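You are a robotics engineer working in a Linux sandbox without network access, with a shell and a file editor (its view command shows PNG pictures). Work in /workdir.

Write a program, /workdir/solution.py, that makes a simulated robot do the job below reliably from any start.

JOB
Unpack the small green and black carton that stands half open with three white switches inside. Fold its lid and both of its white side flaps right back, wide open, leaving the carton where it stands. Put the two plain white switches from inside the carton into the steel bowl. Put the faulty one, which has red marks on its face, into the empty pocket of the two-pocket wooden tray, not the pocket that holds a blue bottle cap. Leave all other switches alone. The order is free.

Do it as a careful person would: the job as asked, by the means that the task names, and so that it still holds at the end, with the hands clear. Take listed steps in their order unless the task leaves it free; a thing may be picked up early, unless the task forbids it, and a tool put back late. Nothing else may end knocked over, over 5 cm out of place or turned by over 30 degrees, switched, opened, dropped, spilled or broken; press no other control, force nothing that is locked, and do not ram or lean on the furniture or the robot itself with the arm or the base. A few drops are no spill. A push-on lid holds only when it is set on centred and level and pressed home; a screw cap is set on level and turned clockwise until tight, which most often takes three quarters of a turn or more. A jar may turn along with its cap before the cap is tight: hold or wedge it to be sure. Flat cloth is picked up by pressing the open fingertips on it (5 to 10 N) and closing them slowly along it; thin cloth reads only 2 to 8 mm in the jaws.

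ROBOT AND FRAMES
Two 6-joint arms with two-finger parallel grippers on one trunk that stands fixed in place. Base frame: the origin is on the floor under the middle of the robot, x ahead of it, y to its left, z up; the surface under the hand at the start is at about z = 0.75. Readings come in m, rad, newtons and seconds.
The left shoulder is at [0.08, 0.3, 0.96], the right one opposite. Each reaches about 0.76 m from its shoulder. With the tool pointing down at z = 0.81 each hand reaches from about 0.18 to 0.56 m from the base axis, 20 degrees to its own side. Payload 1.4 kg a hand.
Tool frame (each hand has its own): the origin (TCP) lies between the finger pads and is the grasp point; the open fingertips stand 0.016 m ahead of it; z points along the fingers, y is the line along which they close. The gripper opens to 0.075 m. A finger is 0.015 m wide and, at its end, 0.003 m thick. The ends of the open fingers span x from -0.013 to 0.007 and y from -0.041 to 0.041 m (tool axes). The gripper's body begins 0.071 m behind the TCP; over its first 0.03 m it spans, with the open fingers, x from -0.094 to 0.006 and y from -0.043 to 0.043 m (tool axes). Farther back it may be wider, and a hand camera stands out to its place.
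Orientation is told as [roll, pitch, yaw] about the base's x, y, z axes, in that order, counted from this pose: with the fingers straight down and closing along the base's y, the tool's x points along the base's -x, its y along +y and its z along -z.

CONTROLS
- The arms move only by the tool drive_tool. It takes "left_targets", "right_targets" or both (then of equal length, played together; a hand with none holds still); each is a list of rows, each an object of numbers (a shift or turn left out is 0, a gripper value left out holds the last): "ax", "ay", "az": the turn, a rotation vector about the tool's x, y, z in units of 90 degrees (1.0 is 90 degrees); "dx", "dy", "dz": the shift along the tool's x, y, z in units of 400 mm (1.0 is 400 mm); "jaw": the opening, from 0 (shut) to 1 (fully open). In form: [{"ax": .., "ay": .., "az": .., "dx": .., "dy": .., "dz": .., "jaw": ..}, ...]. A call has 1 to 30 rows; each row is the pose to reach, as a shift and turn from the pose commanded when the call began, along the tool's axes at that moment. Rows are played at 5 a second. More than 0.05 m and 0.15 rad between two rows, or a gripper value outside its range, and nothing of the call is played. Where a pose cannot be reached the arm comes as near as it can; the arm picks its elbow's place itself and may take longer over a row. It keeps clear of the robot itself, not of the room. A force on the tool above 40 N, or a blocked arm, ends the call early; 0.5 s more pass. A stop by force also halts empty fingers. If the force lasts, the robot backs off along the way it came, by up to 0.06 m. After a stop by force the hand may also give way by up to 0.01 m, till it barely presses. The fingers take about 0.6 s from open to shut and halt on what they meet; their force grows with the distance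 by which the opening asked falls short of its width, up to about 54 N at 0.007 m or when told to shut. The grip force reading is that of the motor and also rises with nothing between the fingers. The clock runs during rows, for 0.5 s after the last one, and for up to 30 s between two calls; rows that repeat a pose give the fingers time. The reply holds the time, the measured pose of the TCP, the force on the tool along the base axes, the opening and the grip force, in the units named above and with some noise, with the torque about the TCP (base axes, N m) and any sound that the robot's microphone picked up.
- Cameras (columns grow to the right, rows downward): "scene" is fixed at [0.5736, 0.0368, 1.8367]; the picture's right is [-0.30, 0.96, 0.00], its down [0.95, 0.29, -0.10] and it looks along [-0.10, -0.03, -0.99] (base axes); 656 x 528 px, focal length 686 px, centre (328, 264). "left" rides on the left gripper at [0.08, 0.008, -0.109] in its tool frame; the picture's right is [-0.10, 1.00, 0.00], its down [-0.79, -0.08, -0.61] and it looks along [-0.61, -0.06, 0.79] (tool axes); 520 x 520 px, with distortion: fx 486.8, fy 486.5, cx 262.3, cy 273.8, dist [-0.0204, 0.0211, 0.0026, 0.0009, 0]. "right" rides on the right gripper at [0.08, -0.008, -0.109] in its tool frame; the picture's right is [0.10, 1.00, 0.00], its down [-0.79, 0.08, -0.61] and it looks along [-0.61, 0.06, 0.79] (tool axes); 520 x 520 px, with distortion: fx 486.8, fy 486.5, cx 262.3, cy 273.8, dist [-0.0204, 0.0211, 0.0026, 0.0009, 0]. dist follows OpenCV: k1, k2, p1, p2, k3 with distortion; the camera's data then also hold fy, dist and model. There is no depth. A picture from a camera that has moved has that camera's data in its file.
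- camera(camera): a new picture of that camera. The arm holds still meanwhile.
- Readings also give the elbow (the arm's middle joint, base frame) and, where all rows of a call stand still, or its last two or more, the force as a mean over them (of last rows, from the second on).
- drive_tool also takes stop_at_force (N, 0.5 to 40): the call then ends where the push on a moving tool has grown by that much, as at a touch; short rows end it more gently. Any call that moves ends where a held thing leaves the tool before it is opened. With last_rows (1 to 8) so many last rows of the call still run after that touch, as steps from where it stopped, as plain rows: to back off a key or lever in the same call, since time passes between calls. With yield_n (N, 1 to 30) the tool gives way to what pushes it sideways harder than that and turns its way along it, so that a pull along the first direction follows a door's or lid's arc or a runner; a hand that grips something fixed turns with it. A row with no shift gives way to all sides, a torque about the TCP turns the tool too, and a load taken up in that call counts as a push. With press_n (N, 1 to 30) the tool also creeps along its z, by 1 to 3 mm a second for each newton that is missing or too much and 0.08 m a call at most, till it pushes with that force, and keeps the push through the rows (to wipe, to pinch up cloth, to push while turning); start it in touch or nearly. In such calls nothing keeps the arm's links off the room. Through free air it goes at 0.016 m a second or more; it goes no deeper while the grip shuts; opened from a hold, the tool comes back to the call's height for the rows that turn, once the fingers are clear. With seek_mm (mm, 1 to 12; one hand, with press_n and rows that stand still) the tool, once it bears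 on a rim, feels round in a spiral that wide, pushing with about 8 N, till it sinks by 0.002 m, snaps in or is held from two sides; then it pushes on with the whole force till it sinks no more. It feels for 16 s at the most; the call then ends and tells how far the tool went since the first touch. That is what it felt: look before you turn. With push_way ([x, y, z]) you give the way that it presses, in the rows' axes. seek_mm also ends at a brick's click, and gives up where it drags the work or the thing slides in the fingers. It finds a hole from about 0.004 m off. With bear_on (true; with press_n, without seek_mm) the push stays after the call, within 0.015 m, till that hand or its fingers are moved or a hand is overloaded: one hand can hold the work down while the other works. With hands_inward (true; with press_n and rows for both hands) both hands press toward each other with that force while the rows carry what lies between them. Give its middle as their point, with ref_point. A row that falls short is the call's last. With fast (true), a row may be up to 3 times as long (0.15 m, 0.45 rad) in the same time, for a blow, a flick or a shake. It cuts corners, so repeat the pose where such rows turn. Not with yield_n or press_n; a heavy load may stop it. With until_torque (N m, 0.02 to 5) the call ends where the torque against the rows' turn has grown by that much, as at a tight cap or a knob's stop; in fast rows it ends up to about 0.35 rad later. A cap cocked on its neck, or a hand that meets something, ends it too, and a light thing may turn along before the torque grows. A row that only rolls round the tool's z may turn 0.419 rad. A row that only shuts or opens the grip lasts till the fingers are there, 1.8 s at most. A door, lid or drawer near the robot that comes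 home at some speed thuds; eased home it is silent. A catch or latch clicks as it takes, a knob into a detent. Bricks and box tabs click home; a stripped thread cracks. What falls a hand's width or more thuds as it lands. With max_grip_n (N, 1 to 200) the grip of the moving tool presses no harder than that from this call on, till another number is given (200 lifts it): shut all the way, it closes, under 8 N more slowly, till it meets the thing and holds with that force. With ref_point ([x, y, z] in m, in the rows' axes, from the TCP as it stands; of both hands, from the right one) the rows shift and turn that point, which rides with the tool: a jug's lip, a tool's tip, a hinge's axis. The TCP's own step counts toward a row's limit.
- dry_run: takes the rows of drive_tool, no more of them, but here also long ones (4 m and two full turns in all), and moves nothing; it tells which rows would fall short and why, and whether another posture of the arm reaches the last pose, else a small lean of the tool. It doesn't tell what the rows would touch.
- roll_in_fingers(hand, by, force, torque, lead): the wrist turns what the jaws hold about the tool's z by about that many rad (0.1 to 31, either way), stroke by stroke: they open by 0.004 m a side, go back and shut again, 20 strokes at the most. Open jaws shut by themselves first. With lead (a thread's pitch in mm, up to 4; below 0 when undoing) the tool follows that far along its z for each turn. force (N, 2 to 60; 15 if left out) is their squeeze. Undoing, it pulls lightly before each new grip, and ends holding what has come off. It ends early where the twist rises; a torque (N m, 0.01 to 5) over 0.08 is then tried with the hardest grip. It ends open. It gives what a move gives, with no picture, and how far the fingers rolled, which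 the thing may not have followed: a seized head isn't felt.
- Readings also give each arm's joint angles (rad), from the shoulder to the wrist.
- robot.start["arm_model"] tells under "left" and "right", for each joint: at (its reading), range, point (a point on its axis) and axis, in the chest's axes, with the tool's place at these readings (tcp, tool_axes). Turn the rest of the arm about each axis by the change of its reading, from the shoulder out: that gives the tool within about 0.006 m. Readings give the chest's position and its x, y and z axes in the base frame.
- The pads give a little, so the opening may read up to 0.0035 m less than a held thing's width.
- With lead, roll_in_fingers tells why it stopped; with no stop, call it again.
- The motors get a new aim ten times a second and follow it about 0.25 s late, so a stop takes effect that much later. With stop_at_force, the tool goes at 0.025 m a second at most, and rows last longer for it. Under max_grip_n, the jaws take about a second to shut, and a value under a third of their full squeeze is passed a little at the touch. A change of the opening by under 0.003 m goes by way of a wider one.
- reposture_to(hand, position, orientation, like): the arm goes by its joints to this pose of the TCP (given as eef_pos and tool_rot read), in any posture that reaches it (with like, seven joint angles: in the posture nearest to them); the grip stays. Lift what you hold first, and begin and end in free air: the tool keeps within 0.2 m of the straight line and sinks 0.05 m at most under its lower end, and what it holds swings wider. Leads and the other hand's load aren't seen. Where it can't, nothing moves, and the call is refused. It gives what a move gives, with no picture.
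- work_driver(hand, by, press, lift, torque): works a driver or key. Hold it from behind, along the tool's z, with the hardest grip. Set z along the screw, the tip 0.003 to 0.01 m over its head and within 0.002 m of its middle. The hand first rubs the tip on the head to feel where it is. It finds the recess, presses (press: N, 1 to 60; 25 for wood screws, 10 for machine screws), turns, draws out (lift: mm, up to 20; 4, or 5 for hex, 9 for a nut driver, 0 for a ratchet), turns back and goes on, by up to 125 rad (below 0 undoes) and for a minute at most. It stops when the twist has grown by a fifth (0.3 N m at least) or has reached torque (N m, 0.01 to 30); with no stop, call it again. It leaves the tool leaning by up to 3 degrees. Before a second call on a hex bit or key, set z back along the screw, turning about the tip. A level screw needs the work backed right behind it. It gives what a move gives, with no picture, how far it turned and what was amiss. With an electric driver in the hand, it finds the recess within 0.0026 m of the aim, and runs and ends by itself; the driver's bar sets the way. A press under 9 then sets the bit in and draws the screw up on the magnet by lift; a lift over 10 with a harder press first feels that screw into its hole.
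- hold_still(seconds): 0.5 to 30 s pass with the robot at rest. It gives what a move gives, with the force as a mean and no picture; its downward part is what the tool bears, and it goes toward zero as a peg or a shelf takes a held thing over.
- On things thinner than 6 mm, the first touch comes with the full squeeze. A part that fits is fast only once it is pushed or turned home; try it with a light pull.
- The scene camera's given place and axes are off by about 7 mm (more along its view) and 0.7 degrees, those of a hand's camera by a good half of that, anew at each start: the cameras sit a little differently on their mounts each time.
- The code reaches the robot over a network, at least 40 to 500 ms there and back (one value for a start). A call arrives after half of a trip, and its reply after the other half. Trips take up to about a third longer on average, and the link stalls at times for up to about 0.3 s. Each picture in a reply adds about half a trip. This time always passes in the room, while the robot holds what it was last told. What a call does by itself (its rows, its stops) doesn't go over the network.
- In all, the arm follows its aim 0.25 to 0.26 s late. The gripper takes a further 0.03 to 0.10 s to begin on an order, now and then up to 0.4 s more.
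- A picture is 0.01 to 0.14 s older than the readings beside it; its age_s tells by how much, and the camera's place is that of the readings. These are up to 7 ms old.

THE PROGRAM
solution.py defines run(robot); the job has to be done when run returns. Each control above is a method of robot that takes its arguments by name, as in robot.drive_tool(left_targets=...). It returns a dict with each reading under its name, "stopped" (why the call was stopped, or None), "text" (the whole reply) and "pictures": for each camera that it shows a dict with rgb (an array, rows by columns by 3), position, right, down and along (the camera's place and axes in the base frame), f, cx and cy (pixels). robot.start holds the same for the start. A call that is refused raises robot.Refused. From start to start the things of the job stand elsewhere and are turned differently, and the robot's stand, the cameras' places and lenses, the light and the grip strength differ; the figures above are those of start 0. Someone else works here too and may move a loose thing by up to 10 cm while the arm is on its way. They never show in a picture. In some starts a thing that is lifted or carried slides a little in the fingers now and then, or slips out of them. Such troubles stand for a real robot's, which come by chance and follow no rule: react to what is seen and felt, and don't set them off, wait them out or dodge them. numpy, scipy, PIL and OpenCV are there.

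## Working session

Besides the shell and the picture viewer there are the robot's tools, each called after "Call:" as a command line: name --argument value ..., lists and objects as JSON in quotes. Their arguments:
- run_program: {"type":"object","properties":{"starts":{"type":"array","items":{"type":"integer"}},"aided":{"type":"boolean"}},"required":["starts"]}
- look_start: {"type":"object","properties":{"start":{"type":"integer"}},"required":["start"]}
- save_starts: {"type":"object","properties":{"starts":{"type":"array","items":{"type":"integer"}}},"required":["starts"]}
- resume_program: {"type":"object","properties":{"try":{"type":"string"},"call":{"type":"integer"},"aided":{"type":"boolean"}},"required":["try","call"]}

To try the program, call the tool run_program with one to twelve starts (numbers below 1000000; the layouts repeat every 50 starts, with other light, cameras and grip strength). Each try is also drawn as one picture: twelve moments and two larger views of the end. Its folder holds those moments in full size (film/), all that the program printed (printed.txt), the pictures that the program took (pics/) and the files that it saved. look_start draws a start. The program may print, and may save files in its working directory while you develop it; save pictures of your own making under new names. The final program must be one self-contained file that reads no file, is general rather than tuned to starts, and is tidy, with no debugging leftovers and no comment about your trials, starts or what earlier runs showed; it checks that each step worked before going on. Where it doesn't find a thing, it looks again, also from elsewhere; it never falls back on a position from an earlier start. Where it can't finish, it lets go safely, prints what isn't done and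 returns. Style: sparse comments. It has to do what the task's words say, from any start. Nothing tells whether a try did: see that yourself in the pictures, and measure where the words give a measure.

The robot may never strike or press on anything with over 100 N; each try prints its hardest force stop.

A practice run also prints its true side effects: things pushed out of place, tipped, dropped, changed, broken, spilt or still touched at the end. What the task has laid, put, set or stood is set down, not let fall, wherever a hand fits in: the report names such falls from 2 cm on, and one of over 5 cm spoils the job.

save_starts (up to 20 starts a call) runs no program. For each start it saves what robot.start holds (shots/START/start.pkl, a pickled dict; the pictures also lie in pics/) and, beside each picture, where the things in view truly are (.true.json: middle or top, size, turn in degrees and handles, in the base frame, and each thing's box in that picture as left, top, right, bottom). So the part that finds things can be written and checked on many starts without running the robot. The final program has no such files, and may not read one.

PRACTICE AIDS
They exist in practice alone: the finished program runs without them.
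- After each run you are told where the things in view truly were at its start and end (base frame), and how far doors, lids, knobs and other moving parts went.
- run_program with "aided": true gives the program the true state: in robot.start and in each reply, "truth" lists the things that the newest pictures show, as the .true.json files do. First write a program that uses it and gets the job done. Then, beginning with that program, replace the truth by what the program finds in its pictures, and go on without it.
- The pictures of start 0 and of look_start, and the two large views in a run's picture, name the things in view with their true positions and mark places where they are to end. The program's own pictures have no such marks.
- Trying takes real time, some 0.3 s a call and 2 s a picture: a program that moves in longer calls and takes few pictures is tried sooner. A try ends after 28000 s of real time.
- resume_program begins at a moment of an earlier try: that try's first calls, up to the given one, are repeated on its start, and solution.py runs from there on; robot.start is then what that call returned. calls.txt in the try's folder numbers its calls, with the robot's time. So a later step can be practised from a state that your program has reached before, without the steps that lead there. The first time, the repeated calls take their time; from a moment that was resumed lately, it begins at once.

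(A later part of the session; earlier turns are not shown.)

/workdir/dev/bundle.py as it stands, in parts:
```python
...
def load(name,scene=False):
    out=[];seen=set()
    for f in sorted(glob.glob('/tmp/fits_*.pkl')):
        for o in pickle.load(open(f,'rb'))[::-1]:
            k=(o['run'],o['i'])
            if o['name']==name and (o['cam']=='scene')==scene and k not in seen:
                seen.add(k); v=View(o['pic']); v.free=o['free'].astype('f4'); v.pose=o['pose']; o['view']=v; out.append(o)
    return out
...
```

```bash
cd /workdir; sed -n 300,560p src/f_job.py
```

```text
            fits = [fit for fit in fits if fit.score > 0.45 and apart(fit.x, s) < 0.025]
            if fits and fits[0].score > 0.65:
                break
        self.note("close", view, fits, s, fits and redness(view, fits[0].x, self.cover()))
        if not fits:
            return None
        s[:] = fits[0].x
        return view

    # ------------------------------------------------------------ the carton

    def check_leaves(self, arm):
        """Measures the lid and the flap on this arm's side."""
        view = self.look_at(arm, world(self.things["carton"], (0.03, arm.side * 0.04, 0.06)), 0.3)
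        leaves = (LID, LEFT_FLAP if arm is self.left else RIGHT_FLAP)
        for leaf in leaves:
            self.things["carton"][leaf] = scan_leaf(view, self.things["carton"], leaf)
        self.align(arm, view, "carton")
        self.opened -= set(leaves)
        self.opened |= {leaf for leaf in leaves if self.things["carton"][leaf] > LEAF_OPEN[leaf] - rad(4)}

    def open_leaf(self, leaf):
        def plan(arms, beyond, earlier=None):
            room, carton = self.room(without=leaf), self.things["carton"]
            plans = [plan_push(arm, room, carton, leaf, beyond, earlier) for arm in arms]
            return best_of(plans, "open the " + LEAF_NAME[leaf])

        arm = self.left if leaf == LEFT_FLAP else self.right
        if leaf == LID and leaf not in self.opened:
            arm = plan(self.arms, 0).arm
        self.check_leaves(arm)
        for beyond in (0.002, 0.004, 0.006):
            if leaf in self.opened:
                break
            push = plan([arm], beyond)
            arm.opening = 0.0
            self.travel(arm, arm.raised(push.q[0], 0.06))
            self.align(arm, self.hand_view(arm), "carton")
            q = plan([arm], beyond, push).q
            arm.follow([*arm.raised(q[0], [0.06, 0.03]), *q], 0.012)
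            arm.settle(0.007)
            self.note("pushed", arm, leaf)
            self.things["carton"][leaf] = LEAF_OPEN[leaf]
            arm.follow([arm.raised(arm.goal, 0.04)], 0.02)
            arm.opening = JAW
            self.check_leaves(arm)
        return leaf in self.opened

    def open_carton(self):
        for leaf in (LEFT_FLAP, RIGHT_FLAP, LID):
            self.persist(3, self.open_leaf, leaf)

    # ------------------------------------------------------------ the switches

    def descend(self, arm, plan, stages, look):
        """Goes down a plan's way in stages; before each, look checks a new picture and refines the plan."""
        self.travel(arm, plan.way[-1])
        for stage in stages:
            plan = look(self.hand_view(arm), plan)
            self.exits[arm] = plan.way
            arm.follow(plan.way[stage], 0.011)
        return plan

    def leave(self, arm):
        """Goes back up the way by which the hand came."""
        way = self.exits.pop(arm)
        here = np.argmin(np.linalg.norm(arm.pose(way)[0] - arm.pose()[0], axis=1))
        arm.follow(way[here:][::-2][::-1], 0.012)

    def grasps(self, arm, s, tilt):
        level = np.abs(switch_frame(s)[1][2, :2]) < 0.6
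        return [plan_grasp(arm, self.room(without=s), s, axis, tilt) for axis in np.flatnonzero(level)]

    def tries_at(self, s):
        return sum(apart(s, earlier) < 0.012 for earlier in self.attempts)

    def pick(self, arm, s, faulty, tilt):
        def look(view, plan):
            self.align(arm, view, self.nearest(s))
            fit = search(view, switch_model, [s], 0.004, SIGMA["switch"], cover=self.cover())[0]
            self.note("close", view, [fit], s, 0)
            in_sight = len(Marks(view, switch_model(s), cover=self.cover()).uv) > 25
            if in_sight and self.tries_at(s) < 2 and (fit.score < 0.3 or apart(fit.x, s) > 0.004):
                raise Retry("the switch has moved")
            return best_of([plan_grasp(arm, self.room(without=s), s, plan.axis, tilt, plan)], "grasp the switch")

        self.attempts.append(s.copy())
        view = self.recognise(arm, s, self.tumbled)
        if not view:
            self.mirages.append(s.copy())
            raise Retry("the switch isn't where it was")
        red = redness(view, s, self.cover())
        if red is not None and (red > 0.1) != faulty:
            self.verdicts.append((s.copy(), -1 if faulty else 1))
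            raise Retry("this is the other kind of switch")
        grasp = best_of(self.grasps(arm, s, tilt), "grasp the switch")
        arm.opening = grasp.width
        grasp = self.descend(arm, grasp, ([12, 9], [5], [2, 0]), look)
        arm.settle(0.009)
        self.note("at switch", arm, grasp)
        if arm.miss()[2] < -grasp.slack:
            raise Retry("something is under the fingers")
        arm.jaws(0.0)
        if not 2 * BODY[grasp.axis] - 0.005 < arm.width < 2 * PLATE[grasp.axis] + 0.004:
            arm.jaws(grasp.width)
            raise Retry("the fingers missed the switch")
        self.holds[arm] = Hold(s, grasp, *arm.pose(), arm.width, faulty)
        self.loose = [other for other in self.loose if other is not s]
        self.leave(arm)

    def plan_for(self, arm, target, earlier=None):
        middle, hold = self.middle_of(target), self.holds[arm]

        def ground(P):
            if target == "bowl":
                r = np.linalg.norm((P - middle)[..., :2], axis=-1)
                return TABLE + np.interp(r, *np.transpose(BOWL_WALL), right=0.1)
            return np.full(P.shape[:-1], TABLE + 0.005 * (target == "tray"))

        spare = 0.019 if target == "bowl" and not self.done["bowl"] and hold.grasp.axis == 1 else 0.0
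        return plan_place(arm, self.room(), hold, middle, 0.028 if target == "bowl" else 0.01, ground, spare, earlier)

    def check_hold(self, arm):
        if not self.holds[arm].fits(arm.width):
            raise Retry("the switch has left the fingers")

    def let_go(self, arm):
        arm.jaws(self.holds.pop(arm).width + 2 * RELEASE_OPENING)
        self.leave(arm)
        arm.opening = JAW

    def put(self, arm):
        """Sets the held switch down where it belongs or, if this hand can't, on the table for another grasp."""
        def look(view, plan):
            self.check_hold(arm)
            self.align(arm, view, self.nearest(self.middle_of(target)))
            return best_of([self.plan_for(arm, target, plan)], "put the switch down")

        hold, place = self.holds[arm], None
        target = "tray" if hold.faulty else "bowl"
        self.check_hold(arm)
        if arm is self.hand_for[target] and hold.hitches < 2:
            self.look_at(arm, self.middle_of(target) + 0.04 * UP, 0.26)
            place = self.plan_for(arm, target)
        if not (place and place.safe):
            target, place = "table", best_of([self.plan_for(arm, "table")], "put the switch down")
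        place = self.descend(arm, place, ([12, 8], [4, 0]), look)
        self.check_hold(arm)
        self.align(arm, self.hand_view(arm), self.nearest(self.middle_of(target)))
        self.note("at place", arm, place)
        short = -arm.miss()[2]
        if short > 0.006:
            hold.hitches += 1
            self.hitches += 1
            if place.fall + short > min(0.015 + 0.005 * self.hitches, 0.04):
                raise Retry(f"something is in the way at the {target}")
            arm.follow([place.way[min(round(short / HEIGHTS[1]), 8)]], 0.01)
        self.loose.append(place.lie)
        self.let_go(arm)
        if target != "table":
            if not (self.recognise(arm, place.lie, True) and self.lies_in(place.lie, target)):
                raise Retry(f"can't see the switch in the {target}")
            self.done[target].append(self.loose.pop())

    def next_switch(self):
        """The faulty switch goes first, so that all later ones are plain, however they lie; an awkward one waits."""
        def hint(s):
            verdicts = [verdict for seen, verdict in self.verdicts if apart(seen, s) < 0.015]
            red = verdicts[-1] if verdicts else redness(view, s, self.cover())
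            return 0.03 if red is None else red

        view = self.locate_switches()
        self.note("red", [hint(s) for s in self.loose])
        reddest = max(self.loose, key=hint)
        fewest = min(self.tries_at(s) // 2 for s in self.loose)
        due = [s for s in self.loose if self.tries_at(s) // 2 == fewest]
        suspect = hint(reddest) >= 0.03 or len(self.loose) == self.missing()
        faulty = suspect and not self.done["tray"] and any(s is reddest for s in due)
        target = "tray" if faulty else "bowl"
        arm = self.hand_for[target]
        tilt = np.clip(easy_tilt(arm, self.things[target]), rad(27), rad(48))
        plans = [(plan, s) for s in ([reddest] if faulty else due) for plan in self.grasps(arm, s, tilt)]
        plan, s = min(plans, key=lambda pair: pair[0].cost)
        if plan.cost > 15 or plan.gap < 0.004:
            if self.lies_in(s, target):
                self.loose = [other for other in self.loose if other is not s]
                return self.done[target].append(s)
            other = self.left if arm is self.right else self.right
            if not self.lies_in(s, "table") and any(grasp.cost < plan.cost for grasp in self.grasps(other, s, rad(35))):
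                arm, tilt = other, rad(35)
        self.pick(arm, s, faulty, tilt)

    def unpack(self):
        if self.missing() and not self.holds:
            self.next_switch()
        for arm in list(self.holds):
            self.put(arm)
        return not self.missing()

    def put_back(self):
        for arm, hold in list(self.holds.items()):
            self.travel(arm, hold.grasp.way[-1])
            self.exits[arm] = hold.grasp.way
            arm.follow(hold.grasp.way[::-4], 0.011)
            self.let_go(arm)
        return True

    # ------------------------------------------------------------ the whole

    def recover(self):
        for arm in self.arms:
            if arm in self.holds and not self.holds[arm].fits(arm.width):
                del self.holds[arm]
            if arm in self.exits:
                self.leave(arm)
            if arm not in self.holds:
                arm.opening = JAW

    def persist(self, tries, step, *args, survey=True):
        """Repeats a step, each time after a new look at the scene, till it tells that it is done."""
        for _ in range(tries):
            try:
                self.recover()
                if survey:
                    self.survey()
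                if step(*args):
                    return
            except Retry as trouble:
                print("Looking again:", trouble)

    def withdraw(self):
        self.put_back()
        for arm in self.arms:
            self.park(arm)
        return True

    def report(self):
        undone = [f"the {name} isn't wide open" for leaf, name in LEAF_NAME.items() if leaf not in self.opened]
        undone += [f"the {target} holds {len(done)} of {WANTED[target]} switches"
                   for target, done in self.done.items() if len(done) < WANTED[target]]
        print("Not done: " + "; ".join(undone) if undone else "Done.")

    def run(self):
        for arm in self.arms:
            with contextlib.suppress(Retry):
                self.find_mount(arm)
        self.open_carton()
        self.persist(20, self.unpack)
        self.persist(3, self.withdraw, survey=False)
        # The leaves are measured once more, and pushed back if they have come up meanwhile.
        self.open_carton()
        self.persist(3, self.withdraw, survey=False)
        self.report()


def run(robot):
    Job(robot).run()
```

```bash
cd /workdir; ls runs/039_start558 runs/039_start558/film; ls runs/039_start558/pics | tail -70; sed -n 100,120p runs/039_start558/calls.txt | cut -c1-400
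```

```text
runs/039_start558:
calls.txt
dbg
film
film.png
log.pkl
notes.txt
pics
printed.txt
solution.py

runs/039_start558/film:
00_0s.png
01_28s.png
02_64s.png
03_93s.png
04_115s.png
05_157s.png
06_199s.png
07_270s.png
08_341s.png
09_385s.png
10_482s.png
11_508s.png
104_left.json
104_left.png
106_left.json
106_left.png
108_left.json
108_left.png
111_left.json
111_left.png
115_left.json
115_left.png
118_scene.json
118_scene.png
120_left.json
120_left.png
123_left.json
123_left.png
125_left.json
125_left.png
127_left.json
127_left.png
134_left.json
134_left.png
136_left.json
136_left.png
139_left.json
139_left.png
141_left.json
141_left.png
146_scene.json
146_scene.png
148_scene.json
148_scene.png
151_left.json
151_left.png
153_left.json
153_left.png
155_scene.json
155_scene.png
156_scene.json
156_scene.png
158_left.json
158_left.png
161_left.json
161_left.png
163_left.json
163_left.png
165_left.json
165_left.png
170_left.json
170_left.png
173_left.json
173_left.png
175_left.json
175_left.png
177_left.json
177_left.png
181_left.json
181_left.png
184_scene.json
184_scene.png
186_left.json
186_left.png
188_scene.json
188_scene.png
190_right.json
190_right.png
192_scene.json
192_scene.png
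194_right.json
194_right.png
100 297.5 s drive_tool
101 299.3 s drive_tool
102 302.7 s drive_tool
103 307.8 s drive_tool
104 308.3 s camera
105 316.2 s drive_tool
106 316.7 s camera
107 322.6 s drive_tool
108 323.1 s camera
109 328.3 s drive_tool
110 328.8 s camera
111 332.3 s drive_tool
112 338.2 s drive_tool
113 341.4 s drive_tool
114 342.0 s camera
115 346.1 s drive_tool
116 346.6 s camera
117 372.5 s drive_tool
118 373.0 s camera
119 378.9 s drive_tool
120 379.4 s camera
```

```bash
cd /workdir; ls runs/039_start558/pics | grep png | tr '\n' ' '; ls runs/039_start558/dbg | tr '\n' ' '; cat dev/tail.py; cat dev/mont.py
```

```text
000_left.png 000_right.png 000_scene.png 004_left.png 009_scene.png 012_left.png 015_left.png 021_left.png 024_scene.png 027_right.png 030_right.png 037_right.png 040_scene.png 043_left.png 046_left.png 053_left.png 056_scene.png 059_right.png 061_right.png 064_right.png 066_right.png 074_right.png 076_right.png 079_right.png 081_right.png 086_right.png 088_scene.png 090_left.png 093_left.png 095_left.png 098_left.png 104_left.png 106_left.png 108_left.png 111_left.png 115_left.png 118_scene.png 120_left.png 123_left.png 125_left.png 127_left.png 134_left.png 136_left.png 139_left.png 141_left.png 146_scene.png 148_scene.png 151_left.png 153_left.png 155_scene.png 156_scene.png 158_left.png 161_left.png 163_left.png 165_left.png 170_left.png 173_left.png 175_left.png 177_left.png 181_left.png 184_scene.png 186_left.png 188_scene.png 190_right.png 192_scene.png 194_right.png 009_carton.jpg 011_carton.jpg 015_carton.jpg 019_carton.jpg 021_carton.jpg 026_carton.jpg 030_carton.jpg 032_carton.jpg 037_carton.jpg 039_sw.jpg 041_carton.jpg 041_close.jpg 043_carton.jpg 043_close.jpg 045_carton.jpg 045_close.jpg 047_carton.jpg 047_close.jpg 053_tray.jpg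 055_tray.jpg 057_tray.jpg 059_tray.jpg 063_close.jpg 063_tray.jpg 065_sw.jpg 067_carton.jpg 067_close.jpg 069_carton.jpg 069_close.jpg 071_carton.jpg 071_close.jpg 073_carton.jpg 073_close.jpg 078_bowl.jpg 080_bowl.jpg 082_bowl.jpg 088_bowl.jpg 088_close.jpg 090_sw.jpg 092_carton.jpg 092_close.jpg 094_carton.jpg 094_close.jpg 096_carton.jpg 096_close.jpg 098_carton.jpg 098_close.jpg 104_bowl.jpg 106_bowl.jpg 108_bowl.jpg 114_sw.jpg 116_sw.jpg 118_close.jpg 120_close.jpg 122_sw.jpg 123_sw.jpg 125_close.jpg 127_close.jpg 129_close.jpg 131_close.jpg 136_bowl.jpg 138_bowl.jpg 140_bowl.jpg 146_bowl.jpg 146_close.jpg 150_carton.jpg 154_carton.jpg 158_carton.jpg 

# ======== development hooks
import sys, pickle, time, traceback
sys.path.insert(0, '/workdir/dev')
import dbg
_run = run
class Spy:
    def __init__(s, r): s.r = r; s.start = r.start; s.log = [('start', {}, r.start)]; s.truth = r.start.get('truth'); s.Refused = r.Refused; s.t = 0; s.last = r.start
    def __getattr__(s, n):
        def f(**k):
            r = getattr(s.r, n)(**k); s.log.append((n, k, r))
            if r.get('truth'): s.truth = r['truth']
            if n != 'camera': s.last = r
            return r
        return f
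def run(robot):
    spy = Spy(robot); t0 = time.process_time(); out = open('notes.txt', 'w'); dbg.install(globals(), spy, out)
    try: _run(spy)
    finally:
        pickle.dump(spy.log, open('log.pkl', 'wb')); print('cpu', round(time.process_time() - t0))
import sys
from PIL import Image
out=sys.argv[1]; cols=int(sys.argv[2]); sc=float(sys.argv[3]); fs=sys.argv[4:]
ims=[Image.open(f).convert('RGB') for f in fs]
ims=[i.resize((int(i.width*sc),int(i.height*sc)),Image.LANCZOS) for i in ims]
w=max(i.width for i in ims);h=max(i.height for i in ims)
W=Image.new('RGB',(w*cols,h*((len(ims)+cols-1)//cols)))
for k,i in enumerate(ims): W.paste(i,((k%cols)*w,(k//cols)*h))
W.save(out)
```

```bash
cd /workdir; cat src/e_plan.py
```

```text
# ---------------------------------------------------------------- planning

FAR = 0.03
TIP = np.array([0.001, 0.0, 0.016])
CAMERA = np.array([0.08, 0.0, -0.109])
GRASP_OPENING = 0.0085
RELEASE_OPENING = 0.004
HEIGHTS = np.linspace(0, 0.08, 17)


class Room:
    """Obstacles: flat plates with half their thickness, round things by their profile, and the ground's height."""

    def __init__(self, plates, rounds=(), ground=lambda P: TABLE):
        self.plates, self.rounds, self.ground = list(plates), list(rounds), ground
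        planes = []
        for q, _ in self.plates:
            n = np.cross(q[2] - q[0], q[3] - q[1])
            normals = np.r_[np.cross(np.roll(q, -1, 0) - q, n), [n]]
            normals /= np.linalg.norm(normals, axis=1)[:, None]
            planes.append(np.c_[normals, (normals * q[[0, 1, 2, 3, 0]]).sum(1)])
        self.planes = np.float32(planes)
        self.corners = np.reshape([P for q, _ in self.plates for P in q if P[2] > TABLE + 0.012], (-1, 3))

    def distance(self, P, reach):
        out = np.full(len(P), reach, np.float32)
        x, y, z = np.float32(P.T).copy()

        def near(lo, hi):
            lo, hi = np.float32(lo - reach), np.float32(hi + reach)
            return np.flatnonzero((z < hi[2]) & (x > lo[0]) & (x < hi[0]) & (y > lo[1]) & (y < hi[1]))

        for (q, half), planes in zip(self.plates, self.planes):
            k = near(q.min(0) - half, q.max(0) + half)
            d = planes[:, :3] @ [x[k], y[k], z[k]] - planes[:, 3:]
            beside, off = d[:4].max(0), np.abs(d[4]) - half
            gap = np.hypot(np.maximum(beside, 0), np.maximum(off, 0)) + np.minimum(np.maximum(beside, off), 0)
            out[k] = np.minimum(out[k], gap)
        for s, profile in self.rounds:
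            wide, top = np.max(profile, axis=0)
            k = near(np.r_[s[:2] - wide, 0], np.r_[s[:2] + wide, TABLE + top])
            r, h = np.hypot(x[k] - np.float32(s[0]), y[k] - np.float32(s[1])), z[k] - TABLE
            for (r0, h0), (r1, h1) in zip(profile, profile[1:]):
                t = np.clip(((r - r0) * (r1 - r0) + (h - h0) * (h1 - h0)) / ((r1 - r0) ** 2 + (h1 - h0) ** 2), 0, 1)
                out[k] = np.minimum(out[k], np.hypot(r - r0 - t * (r1 - r0), h - h0 - t * (h1 - h0)))
        return out

    def clearance(self, p, R, balls):
        """Bare points, such as the fingertips, may come close to the ground."""
        P = p[..., None, :] + balls[:, :3] @ np.swapaxes(R, -1, -2)
        gap = self.distance(P.reshape(-1, 3), FAR + balls[:, 3].max()).reshape(P.shape[:-1])
        if balls[:, 3].any():
            gap = np.minimum(gap, P[..., 2] - self.ground(P))
        return np.minimum((gap - balls[:, 3]).min(-1), FAR)

    def hand_clearance(self, p, R, width):
        poking = finger_distance((self.corners - p[..., None, :]) @ R, width).min(-1, initial=FAR)
        gaps = [self.clearance(p, R, balls) for balls in (finger_balls(width), body_balls(width))]
        return np.minimum.reduce([poking, *gaps])


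def switch_plates(s):
    p, R = switch_frame(s)
    return [(p + rect(x, y, (low + high) / 2) @ R.T, (high - low) / 2) for x, y, low, high in (PLATE, BODY, ROCKER)]


def squares(*terms):
    return sum(term ** 2 for term in terms)


def strain(arm, q):
    """A nearly stretched arm is imprecise, and the joints have their limits."""
    return squares(np.maximum(rad(34) - q[..., 2], 0) / rad(5), np.maximum(0.12 - arm.room(q), 0) / 0.01)


def crowding(gaps, wanted):
    return ((np.maximum(wanted - gaps, 0) / 0.0017) ** 2 + np.maximum(0.002 - gaps, 0) / 0.0002).sum(0)


def heading_to(arm, P):
    return np.arctan2(P[1] - arm.chain.base[1], P[0] - arm.chain.base[0])


def easy_tilt(arm, P):
    """The least tilt at which the arm reaches the place with ease."""
    tilts = rad(np.arange(0, 90, 2))
    q = arm.angles(np.array([P[0], P[1], TABLE + 0.02]), facing(heading_to(arm, P), tilts))
    return tilts[np.argmin(strain(arm, q) + tilts * 20)]


class Plan:
    """The best way within the bounds, found by evolution, or the best one near an earlier plan.

    ways(*x) gives the angles and the cost of candidates, gaps(angles, *x) their clearances, which takes longer.
    """

    def __init__(self, arm, bounds, ways, gaps, wanted, least, earlier=None):
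        low, high = np.transpose(bounds)
        X = earlier.x[None] if earlier else rng.uniform(low, high, (12000, len(low)))
        best = []
        for spread in (0.02, 0.01, 0.005, 0) if earlier else (0.12, 0.08, 0.05, 0.03, 0.02, 0.01, 0):
            q, cost = ways(*X.T)
            order = np.argsort(cost)[:1800]
            for k in np.split(order, range(150, len(order), 150)):
                if len(best) == 15 and cost[k[0]] > best[-1][0]:
                    break
                gap = np.atleast_2d(gaps(q[k], *X[k].T))
                best += zip(cost[k] + crowding(gap, wanted), gap.min(0), X[k], q[k])
                best = sorted(best, key=lambda b: b[0])[:15]
            X = np.array([b[2] for b in best])[rng.integers(len(best), size=450)]
            X = np.clip(X + rng.normal(size=X.shape) * spread * (high - low), low, high)
        self.arm, (self.cost, self.gap, self.x, self.q) = arm, best[0]
        self.safe = self.gap > least and arm.room(self.q).min() > 0.06


def plan_view(arm, room, hold, P, distance, lowest):
    """A pose from which the hand camera looks down steeply at P, past the fingers and what they hold."""
    def ways(heading, tilt, off, far):
        R = facing(heading_to(arm, P) + heading, tilt)
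        p = P - turned(R, CAMERA + (distance * far)[:, None] * np.c_[-np.sin(off), 0 * off, np.cos(off)])
        q = arm.angles(p, R)
        cost = squares((tilt + off - rad(34)) / rad(7), (heading + heading_to(arm, P) / 2) / rad(12), (far - 1) / 0.2,
                       (off - rad(20 if hold else 26)) / rad(4), np.maximum(lowest - p[:, 2], 0) / 0.003)
        return q, cost + strain(arm, q)

    bounds = [rad([-30, 30]), rad([8, 60]), rad([18, 35]), (1, 1.4)]
    return Plan(arm, bounds, ways, lambda q, *x: room.hand_clearance(*arm.pose(q), JAW), FAR, 0.015)


def upright(y):
    x = np.cross(y, UP) / np.linalg.norm(y[:2])
    return np.c_[x, y, np.cross(x, y)]


def plan_grasp(arm, room, s, axis, ideal_tilt, earlier=None):
    """The fingers close on the switch's ends (axis 0) or sides (axis 1), so never on its rocker."""
    centre, lying = switch_frame(s)
    axes = upright(lying[:, axis])
    width = min(2 * (PLATE[axis] + GRASP_OPENING), JAW)
    plate = (rect(*PLATE[:2], 0.007) @ lying.T @ axes)[:, 0]
    between = span((0, -width / 2, 0.01, 0), (0, width / 2, 0.01, 0), 60)

    def ways(tilt, lean, twist, along, aside, flip):
        R = axes @ about(2, np.pi * np.round(flip) + twist) @ about(0, lean) @ facing(0.0, tilt)
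        depth = -0.003 + np.abs(np.sin(lean)) * width / 2 + 0.006 * np.sin(tilt)
        q = arm.angles(centre + np.c_[plate.mean() + along, aside, depth] @ axes.T - R @ TIP, R)
        middle = along * (1 - 2 * np.round(flip)) - 0.008 * np.tan(tilt)
        cost = squares(lean / rad(5), twist / rad(5), (tilt - ideal_tilt) / rad(8), middle / 0.007, aside / 0.005)
        return q, cost + strain(arm, q) + 10 * (axis == 0)

    def gaps(q, tilt, lean, twist, along, aside, flip):
        gap = room.hand_clearance(*arm.pose(arm.raised(q[:, None], HEIGHTS[::4])), width).min(1)
        pinching = room.clearance(*arm.pose(q), between) < 0
        return np.where(pinching, -0.01, gap), GRASP_OPENING - np.abs(aside) - 0.012 * np.abs(np.sin(twist))

    reach = 0.3 * np.ptp(plate) + 0.001
    bounds = [rad([0, 66]), rad([-15, 15]), rad([-14, 14]), (-reach, reach), (-0.007, 0.007), (0, 1)]
    plan = Plan(arm, bounds, ways, gaps, 0.008, 0.001, earlier)
    plan.axis, plan.width, plan.way = axis, width, arm.raised(plan.q, HEIGHTS)
    # So far above the plan the higher finger still catches the plate.
    plan.slack = np.clip(0.009 - abs(np.sin(plan.x[1])) * (width / 2 + PLATE[axis]), 0.003, 0.006)
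    return plan


class Hold:
    """A gripped switch: p and R place it in the tool's frame, rest is how it lay in the axes R."""

    def __init__(self, s, grasp, p, R, width, faulty):
        centre, lying = switch_frame(s)
        axes = upright(lying[:, grasp.axis] * np.sign(lying[:, grasp.axis] @ R[:, 1]))
        up = axes[:, 2] @ R * [1, 0, 1]
        up /= np.linalg.norm(up)
        self.p, self.R = R.T @ (centre - p) * [1, 0, 1], np.c_[np.cross([0, 1, 0], up), [0, 1, 0], up]
        self.rest, self.grasp, self.width, self.faulty = axes.T @ lying, grasp, width, faulty
        self.hitches = 0
        self.points = switch_points() @ self.rest.T

    @property
    def balls(self):
        return np.c_[self.points @ self.R.T + self.p, np.zeros(len(self.points))]

    def measure(self, view):
        """Corrects the switch's place between the fingers, if a picture in the tool's frame shows it clearly."""
        def model(x):
            return held_model(x[:3], self.R @ rot(x[3:]) @ self.rest)

        for slides, pitches, yaws in ([0], [0], [0]), (np.linspace(-0.03, 0.03, 13), range(-20, 21, 10), [-5, 5]):
            turns = rad(grid([-10, 0, 10], pitches, yaws).T)
            seeds = [np.r_[self.p + slide * self.R[:, 0], turn] for slide in slides for turn in turns]
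            fit = search(view, model, seeds, 0.005, SIGMA["held"], keep=40, blur=3, widths=[10, 8, 6, 4, 3, 2.5])[0]
            if fit.score > 0.75:
                self.p, self.R = fit.x[:3], self.R @ rot(fit.x[3:])
                return

    def fits(self, width):
        return width > 0.6 * self.width


def plan_place(arm, room, hold, middle, reach, ground, spare=0.0, earlier=None):
    """Sets the held switch on the ground within reach of middle; spare aside of it leaves room for a second one."""
    rest = ground(middle) - hold.points[:, 2].min()
    plates, rounds = Room(room.plates), Room([], room.rounds)

    def lies(yaw, along, aside, pitch, bank, lift):
        lying = about(2, heading_to(arm, middle) + yaw) @ about(1, pitch) @ about(0, bank)
        offset = turned(about(2, heading_to(arm, middle) + yaw), np.c_[along, aside, 0 * along]) + np.r_[middle[:2], 0]
        P = offset[:, None] + hold.points @ np.swapaxes(lying, 1, 2)
        return offset + np.outer((ground(P) - P[..., 2]).max(1) + lift, UP), lying

    def ways(yaw, along, aside, pitch, bank, lift, slant):
        centre, lying = lies(yaw, along, aside, pitch, bank, lift)
        R = lying @ hold.R.T
        q = arm.angles(centre - R @ hold.p, R)
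        fall = centre[:, 2] - rest
        cost = squares(fall / 0.007, np.maximum(fall - 0.014, 0) / 0.003, pitch / rad(12), bank / rad(14), slant,
                       yaw / rad(60), along / reach, (np.abs(aside) - spare) / (0.002 if spare else reach))
        return q, cost + strain(arm, q)

    def gaps(q, *x):
        p, R = arm.pose(arm.raised(q[:, None], HEIGHTS, x[6][:, None, None]))
        gap = [room.hand_clearance(p[:, ::2], R[:, ::2], hold.width + 2 * RELEASE_OPENING),
               plates.clearance(p, R, hold.balls) + 0.001,
               rounds.clearance(p, R, hold.balls) + np.maximum(0.008 - 0.3 * HEIGHTS, 0)]
        if spare:
            p, R = p[:, ::4] - 2 * x[2][:, None, None] * R[:, :1, :, 1] * [1, 1, 0], R[:, ::4]
            twin = np.minimum(plates.hand_clearance(p, R, hold.width), plates.clearance(p, R, hold.balls))
            gap.append(np.maximum(twin, 0.1 * twin) + 0.003)
        return [g.min(1) for g in gap]

    bounds = [rad([-80, 80]), (-reach, reach), (-reach, reach), rad([-40, 25]), rad([-50, 50]), (0, 0.04), (0, 1.2)]
    plan = Plan(arm, bounds, ways, gaps, 0.008, 0.0, earlier)
    (centre,), _ = lies(*plan.x[:6, None])
    plan.fall, plan.way = centre[2] - rest, arm.raised(plan.q, HEIGHTS, plan.x[6])
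    yaw, pitch, bank = Rotation.from_matrix(about(2, heading_to(arm, middle) + plan.x[0]) @ hold.rest).as_euler("ZYX")
    plan.lie = np.array([*centre[:2], yaw, rest, pitch, bank])
    return plan


def plan_push(arm, room, carton, leaf, beyond, earlier=None):
    """Shut fingers enter beside the leaf and carry it round its hinge; room holds all but the leaf."""
    angles = np.r_[carton[leaf], np.linspace(carton[leaf], LEAF_OPEN[leaf], 9)]
    inward = np.r_[0.035, np.full(7, 0.001), 0.001 - beyond / 2, 0.001 - beyond]
    way = world(carton, leaf_point(leaf, angles, 0, 0)) - world(carton, leaf_point(leaf, angles, 0, 0, 1.0))
    corners = grid([-0.006, 0.006], [-0.003, 0.003], [0])
    leaves = [Room((world(carton, f), 0.001) for f in leaf_faces(leaf, a)) for a in angles]
    shank = np.array([b for b in finger_balls(0) if b[2] < -0.015])

    def ways(heading, tilt, roll, along, r):
        R = facing(heading_to(arm, carton) + heading, tilt, roll)[:, None]
        P = world(carton, leaf_point(leaf, angles, r[:, None], along[:, None], inward))
        ahead = (turned(np.swapaxes(R, -1, -2), way) @ corners).max(-1)
        q = arm.angles(P - ahead[..., None] * way - R @ TIP, R)
        cost = squares(roll / rad(60), heading / rad(30), (r - 0.07) / 0.015, (along - 0.01) / 0.04)
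        return q, cost + strain(arm, q).max(1)

    def gaps(q, *x):
        p, R = arm.pose(np.concatenate([arm.raised(q[:, :1], [0.03, 0.06]), q[:, ::3]], 1))
        gap = leaves[0].hand_clearance(p[:, :3], R[:, :3], 0).min(1)
        for i in (1, 2, 3):
            gap = np.minimum(gap, leaves[3 * i].clearance(p[:, i + 2], R[:, i + 2], body_balls(0)) + 0.005)
        gap = np.minimum(gap, leaves[-1].clearance(p[:, -1], R[:, -1], shank))
        return room.hand_clearance(p, R, 0).min(1) - 0.004, gap

    reach = [(-0.06, 0.06), (0.045, 0.07)] if leaf == LID else [(-0.01, 0.03), (0.045, 0.05)]
    return Plan(arm, [rad([-45, 45]), rad([15, 70]), rad([-90, 90]), *reach], ways, gaps, 0.012, 0.0, earlier)
```

```bash
cd /workdir; cat src/a_head.py src/d_arm.py
```

```text
"""Opens the carton wide, then sorts its switches into the steel bowl and the wooden tray."""
import contextlib
import itertools

import cv2
import numpy as np
from scipy.spatial.transform import Rotation

TABLE = 0.75
UP = np.array([0.0, 0.0, 1.0])
DOWN_POSE = np.diag([-1.0, 1.0, -1.0])
JAW = 0.075
rad = np.radians
rng = np.random.default_rng(0)


class Retry(Exception):
    """A step didn't work out; the robot looks again and decides anew."""


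def rot(v):
    v = np.asarray(v, float)
    return Rotation.from_rotvec(v.reshape(-1, 3)).as_matrix().reshape(v.shape + (3,))


def rvec(R):
    return Rotation.from_matrix(R).as_rotvec()


def about(axis, angle):
    return rot(np.multiply.outer(angle, np.eye(3)[axis]))


def facing(heading, tilt, roll=0.0):
    return about(2, heading) @ about(1, -tilt) @ DOWN_POSE @ about(2, roll)


def turned(R, v):
    return (R @ np.asarray(v)[..., None])[..., 0]


def square(M):
    u, _, v = np.linalg.svd(np.array(M, float))
    return u @ v


def grid(*axes):
    return np.array(list(itertools.product(*axes)), float).T


def span(a, b, n):
    return np.linspace(np.array(a, float), np.array(b, float), n)


def apart(a, b):
    return np.hypot(a[0] - b[0], a[1] - b[1])


def frame(s):
    return np.array([s[0], s[1], TABLE]), about(2, s[2])


def world(s, P):
    t, R = frame(s)
    return np.asarray(P) @ R.T + t


def local(s, P):
    t, R = frame(s)
    return (np.asarray(P) - t) @ R


# ---------------------------------------------------------------- arms

ROW_KEYS = ("dx", "dy", "dz", "ax", "ay", "az", "jaw")
FRICTION = rad([0.1, 0.55, 0.35, 0.3, 0.25, 0.2])
# Joint offsets, the shift between the scene camera's world and the robot's, and the shift of the hand camera.
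ERROR_SIGMA = np.r_[rad([1.3, 1.3, 1.3, 1.5, 1.5, 3.0]), 0.015, 0.015, 0.002, 0.0015, 0.0015, 0.0015]


class Chain:
    """Closed-form kinematics over the angles yaw, upper arm, elbow, wrist, side and roll."""

    def __init__(self, model, chest):
        pt, axes = np.array(model["point"]) + chest, np.array(model["axis"])
        R, tcp = square(np.array(model["tool_axes"]).T), np.array(model["tcp"]) + chest
        wrist = pt[6] + axes[6] * ((pt[5] - pt[6]) @ axes[6])
        self.base = pt[0, :2]
        self.shoulder = np.array([np.linalg.norm(pt[1, :2] - self.base), pt[1, 2]])
        self.links = np.linalg.norm([pt[3] - pt[1], pt[4] - pt[3], wrist - pt[4]], axis=1)
        self.wrist = R.T @ (wrist - tcp)
        q = self.angles(tcp, R)
        side = np.array([-np.sin(q[0]), np.cos(q[0]), 0])
        used = [0, 1, 3, 4, 5, 6]
        sign = np.sign((axes[used] * [UP, -side, side, side, np.cross(R[:, 2], side), R[:, 2]]).sum(1))
        room = np.array(model["range"])[used] - np.array(model["at"])[used, None]
        self.limits = np.sort(q[:, None] + sign[:, None] * room, axis=1)
        self.limits[2, 0] = rad(8)

    def angles(self, p, R):
        l1, l2, l3 = self.links
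        w = p + R @ self.wrist
        d, a = w[..., :2] - self.base, R[..., 2]
        yaw = np.arctan2(d[..., 1], d[..., 0])
        c, s = np.cos(yaw), np.sin(yaw)
        side = np.arcsin(np.clip(a[..., 1] * c - a[..., 0] * s, -1, 1))
        pitch = np.arctan2(-a[..., 2], a[..., 0] * c + a[..., 1] * s)
        r = np.linalg.norm(d, axis=-1) - self.shoulder[0] - l3 * np.cos(pitch)
        z = w[..., 2] - self.shoulder[1] + l3 * np.sin(pitch)
        elbow = np.arccos(np.clip((r * r + z * z - l1 * l1 - l2 * l2) / (2 * l1 * l2), -1, 1))
        upper = np.arctan2(z, r) + np.arctan2(l2 * np.sin(elbow), l1 + l2 * np.cos(elbow))
        x0 = -np.stack([np.sin(pitch) * c, np.sin(pitch) * s, np.cos(pitch)], -1)
        roll = np.arctan2((np.cross(x0, R[..., 0]) * a).sum(-1), (x0 * R[..., 0]).sum(-1))
        return np.stack([yaw, upper, elbow, pitch + upper - elbow, side, roll], -1)

    def joints(self, q):
        """Shoulder, elbow and the two points of the wrist."""
        slopes = np.cumsum(q[..., 1:4] * [1, -1, -1], -1)
        steps = np.stack([np.cos(slopes), np.sin(slopes)], -1) * self.links[:, None]
        r, z = np.moveaxis(self.shoulder + np.cumsum(np.insert(steps, 0, 0, axis=-2), -2), -1, 0)
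        return np.stack([self.base[0] + r * np.cos(q[..., :1]), self.base[1] + r * np.sin(q[..., :1]), z], -1)

    def pose(self, q):
        yaw, upper, elbow, wrist, side, roll = np.moveaxis(q, -1, 0)
        R = about(2, yaw) @ about(1, wrist - upper + elbow - np.pi / 2) @ about(0, side) @ DOWN_POSE @ about(2, roll)
        return self.joints(q)[..., 3, :] - R @ self.wrist, R


class Arm:
    """Angles q are as the motors read them; poses are true ones, as far as the arm's errors are known."""

    def __init__(self, robot, name):
        self.robot, self.name, self.side = robot, name, 1 if name == "left" else -1
        self.chain = Chain(robot.start["arm_model"][name], np.array(robot.start["chest position"]))
        self.error, self.doubt = np.zeros(12), np.diag(ERROR_SIGMA ** 2)
        self.read(robot.start)
        self.lead, self.opening = np.zeros(6), JAW
        self.resume()

    def read(self, reply):
        roll, pitch, yaw = reply[self.name + "_tool_rot"]
        R = about(2, yaw) @ about(1, pitch) @ about(0, roll) @ DOWN_POSE
        self.reading = np.array(reply[self.name + "_eef_pos"]), R
        self.q, self.width = self.chain.angles(*self.reading), reply[self.name + "_grip_width"]

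    def pose(self, q=None, error=None):
        error = self.error if error is None else error
        p, R = self.chain.pose((self.q if q is None else q) + error[:6])
        return p + error[6:9], R

    def camera(self, mount, error):
        p, R = self.pose(error=error)
        return p + R @ (mount[0] + error[9:]), R @ mount[1]

    def angles(self, p, R):
        return self.chain.angles(p - self.error[6:9], R) - self.error[:6]

    def room(self, q):
        """How far the angles are from the joints' limits and from the stretched arm."""
        return np.minimum(q - self.chain.limits[:, 0], self.chain.limits[:, 1] - q).min(-1)

    def raised(self, q, height, slant=0.0):
        """The hand higher up, drawn back by slant, and tilted so much more that it stays within reach."""
        p, R = self.pose(q)
        height = np.asarray(height, float)[..., None]
        across = np.stack([np.sin(q[..., 0]), -np.cos(q[..., 0]), 0 * q[..., 0]], -1)
        return self.angles(p + height * (UP - slant * R[..., 2] * [1, 1, 0]), rot(1.3 * height * across) @ R)

    def send(self, qs):
        p, R = self.chain.pose(qs)
        for i in range(0, len(qs), 30):
            p0, R0 = self.sent
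            steps = np.c_[(p[i:i + 30] - p0) @ R0 / 0.4, rvec(R0.T @ R[i:i + 30]) / (np.pi / 2)].tolist()
            rows = [dict(zip(ROW_KEYS, [*step, float(self.opening / JAW)])) for step in steps]
            try:
                reply = self.robot.drive_tool(**{self.name + "_targets": rows})
            except self.robot.Refused as refusal:
                self.goal = self.chain.angles(*self.sent) - self.lead
                raise Retry(f"the {self.name} arm refused a move: {refusal}") from None
            self.read(reply)
            self.sent = p[i + len(rows) - 1], R[i + len(rows) - 1]
            if reply["stopped"] or "out of reach" in reply["text"]:
                self.lead = np.zeros(6)
                self.resume()
                self.in_step = False
                raise Retry(f"the {self.name} arm was stopped: {reply['stopped'] or 'out of reach'}")

    def resume(self):
        """Takes the readings for the command, which isn't known after a stop; this is exact only in free air."""
        self.goal, self.sent, self.in_step = self.q, self.chain.pose(self.q + self.lead), True

    def between(self, vias, pace):
        """Angles from via to via, in steps of at most pace metres."""
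        path = [vias[0]]
        for a, b in zip(vias, vias[1:]):
            p, R = self.chain.pose(span(a, b, 9))
            turn = np.linalg.norm(rvec(np.swapaxes(R[:-1], 1, 2) @ R[1:]), axis=1).max()
            longest = max(np.linalg.norm(np.diff(p, axis=0), axis=1).max() / pace, turn / min(6 * pace, 0.11))
            path += list(span(a, b, int(8 * longest) + 2)[1:])

    def follow(self, vias, pace=0.03):
        """Each joint is led by its friction in the way that it turns."""
        path = self.between([self.goal, *vias], pace)
        path = np.r_[path[:-1], path[-1] + np.outer([0.4, 0.1, 0, 0], path[-2] - path[-1])]
        aims = []
        for q, step in zip(path[1:], np.diff(path, axis=0)):
            self.lead = np.clip(self.lead + 4 * step, -FRICTION, FRICTION)
            aims.append(q + self.lead)
        self.goal = path[-1]
        self.send(np.array(aims))

    def miss(self):
        return self.pose(self.goal)[0] - self.pose()[0]

    def settle(self, most):
        """Works off what friction left of the way, by those joints first that needn't turn back."""
        miss = self.miss()
        if not 0.002 < np.linalg.norm(miss) < most:
            return
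        J = (self.pose(self.q + 1e-4 * np.eye(6))[0] - self.pose()[0]).T * 1e4
        weight = np.ones(6)
        for _ in range(2):
            step = weight * (J.T @ np.linalg.solve((J * weight) @ J.T + 0.002 * np.eye(3), miss))
            weight = np.where(step * self.lead < 0, 0.15, 1.0)
        back = (step * self.lead < 0) & (np.abs(step) * np.linalg.norm(J, axis=0) > 0.001)
        self.lead = np.where(back, np.sign(step) * FRICTION, self.lead + step)
        self.send(np.array([self.goal + self.lead] * 2))

    def jaws(self, opening):
        self.opening = opening
        self.send(np.array([self.goal + self.lead] * 3))
```

```bash
cd /workdir; R=runs/039_start558/pics; python dev/mont.py view/m558.png 3 0.9 $R/127_left.png $R/134_left.png $R/136_left.png $R/139_left.png $R/141_left.png $R/146_scene.png; python - <<'E'
import pickle
L=pickle.load(open('/workdir/runs/039_start558/log.pkl','rb'))
for i in range(99,116):
    n,k,r=L[i]
    print(i,n,r.get('t'),r.get('left_grip_width'),r.get('left_grasp_force'),r.get('left_eef_pos'),r.get('left_contact_force'),r.get('stopped'), len(k.get('left_targets',[])))
print(L[112][2]['text'][:1500])
print(L[113][2]['text'][:1500])
E
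```

```text
99 drive_tool 296.0 0.0439 0.1 [0.6345, -0.0698, 0.7842] [-6.0, 3.1, 1.5] None 6
100 drive_tool 297.5 0.0439 0.0 [0.6345, -0.0689, 0.7808] [-1.6, 1.8, 1.3] None 2
101 drive_tool 299.3 0.0257 59.2 [0.635, -0.0688, 0.7813] [-7.2, 4.2, 0.8] None 3
102 drive_tool 302.7 0.0257 58.9 [0.6332, -0.0669, 0.852] [6.4, -4.0, -1.7] None 12
103 drive_tool 307.8 0.0256 59.5 [0.6374, 0.2235, 0.9422] [0.7, 0.3, -2.7] None 20
104 camera None None None None None None 0
105 drive_tool 316.2 0.0256 59.7 [0.7426, 0.1978, 0.8845] [-0.2, -0.8, 2.0] None 14
106 camera None None None None None None 0
107 drive_tool 322.6 0.0256 59.1 [0.752, 0.1973, 0.8436] [-8.0, 1.2, 1.4] None 7
108 camera None None None None None None 0
109 drive_tool 328.3 0.0256 58.5 [0.764, 0.192, 0.8076] [-8.4, 1.9, 2.2] None 8
110 camera None None None None None None 0
111 drive_tool 332.3 0.0255 59.2 [0.7457, 0.1953, 0.8745] [7.6, -0.7, -1.6] None 11
112 drive_tool 338.2 0.0 41.3 [0.3958, 0.4069, 0.9914] [-2.1, -1.4, -1.4] stopped in row 25 (left hand): the held thing left the tool; the commanded pose is now the measured one 30
113 drive_tool 341.4 0.075 0.1 [0.2718, 0.4005, 0.9999] [2.1, 0.7, 2.5] None 9
114 camera None None None None None None 0
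115 drive_tool 346.1 0.075 0.1 [0.2696, 0.3998, 0.9999] [-2.8, -1.7, -1.6] None 6
t: 338.2
left_eef_pos: [0.3958, 0.4069, 0.9914]
left_tool_rot: [-0.014, -0.457, 0.246]
left_contact_force: [-2.1, -1.4, -1.4]
left_ft_torque: [-0.02, 0.02, -0.03]
left_grip_width: 0.0
left_grasp_force: 41.3
left_joint angles: [-0.321, 0.052, 0.0, 1.747, 0.887, 1.524, -0.068]
left_elbow: [0.0909, 0.3099, 1.2241]
right_eef_pos: [0.2677, -0.3985, 1.0006]
right_tool_rot: [-0.002, -0.26, -0.347]
right_contact_force: [-0.4, -0.2, 0.6]
right_ft_torque: [0.02, 0.02, -0.01]
right_grip_width: 0.0748
right_grasp_force: 0.0
right_joint angles: [-0.442, -0.229, 0.0, 1.932, 1.18, 1.548, -0.091]
right_elbow: [0.0251, -0.2818, 1.2163]
left joints allow a turn about the tool's z of: [2.094, -2.094]
chest position: [-0.0, -0.0, 0.9599]
chest axes: [[1.0, 0.0, 0.0], [0.0, 1.0, 0.0], [0.0, 0.0, 1.0]]
heard: thud
stopped in row 25 (left hand): the held thing left the tool; the commanded pose is now the measured one
t: 341.4
left_eef_pos: [0.2718, 0.4005, 0.9999]
left_tool_rot: [-0.002, -0.271, 0.351]
left_contact_force: [2.1, 0.7, 2.5]
left_mean force: [2.36, 0.67, 1.6]
left_ft_torque: [0.01, -0.02, 0.01]
left_grip_width: 0.075
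left_grasp_force: 0.1
left_joint angles: [-0.445, -0.222, 0.0, 1.93, 1.164, 1.543, -0.091]
left_elbow: [0.0269, 0.2831, 1.2194]
right_eef_pos: [0.2677, -0.3985, 1.0006]
right_tool_rot: [-0.002, -0.26, -0.347]
right_contact_force: [0.8, 0.2, -0.5]
right_mean force: [0.01, 0.3, -0.17]
right_ft_torque: [0.0, -0.02, 0.0]
right_grip_width: 0.0748
right_grasp_force: 0.0
right_joint angles: [-0.442, -0.229, 0.0, 1.932, 1.18, 1.548, -0.091]
right_elbow: [0.0251, -0.2818, 1.2163]
left joints allow a turn about the tool's z of: [2.094, -2.269]
chest position: [-0.0, -0.0, 0.9599]
chest axes: [[1.0, 0.0, 0.0], [0.0, 1.0, 0.0], [0.0, 0.0, 1.0]]
```

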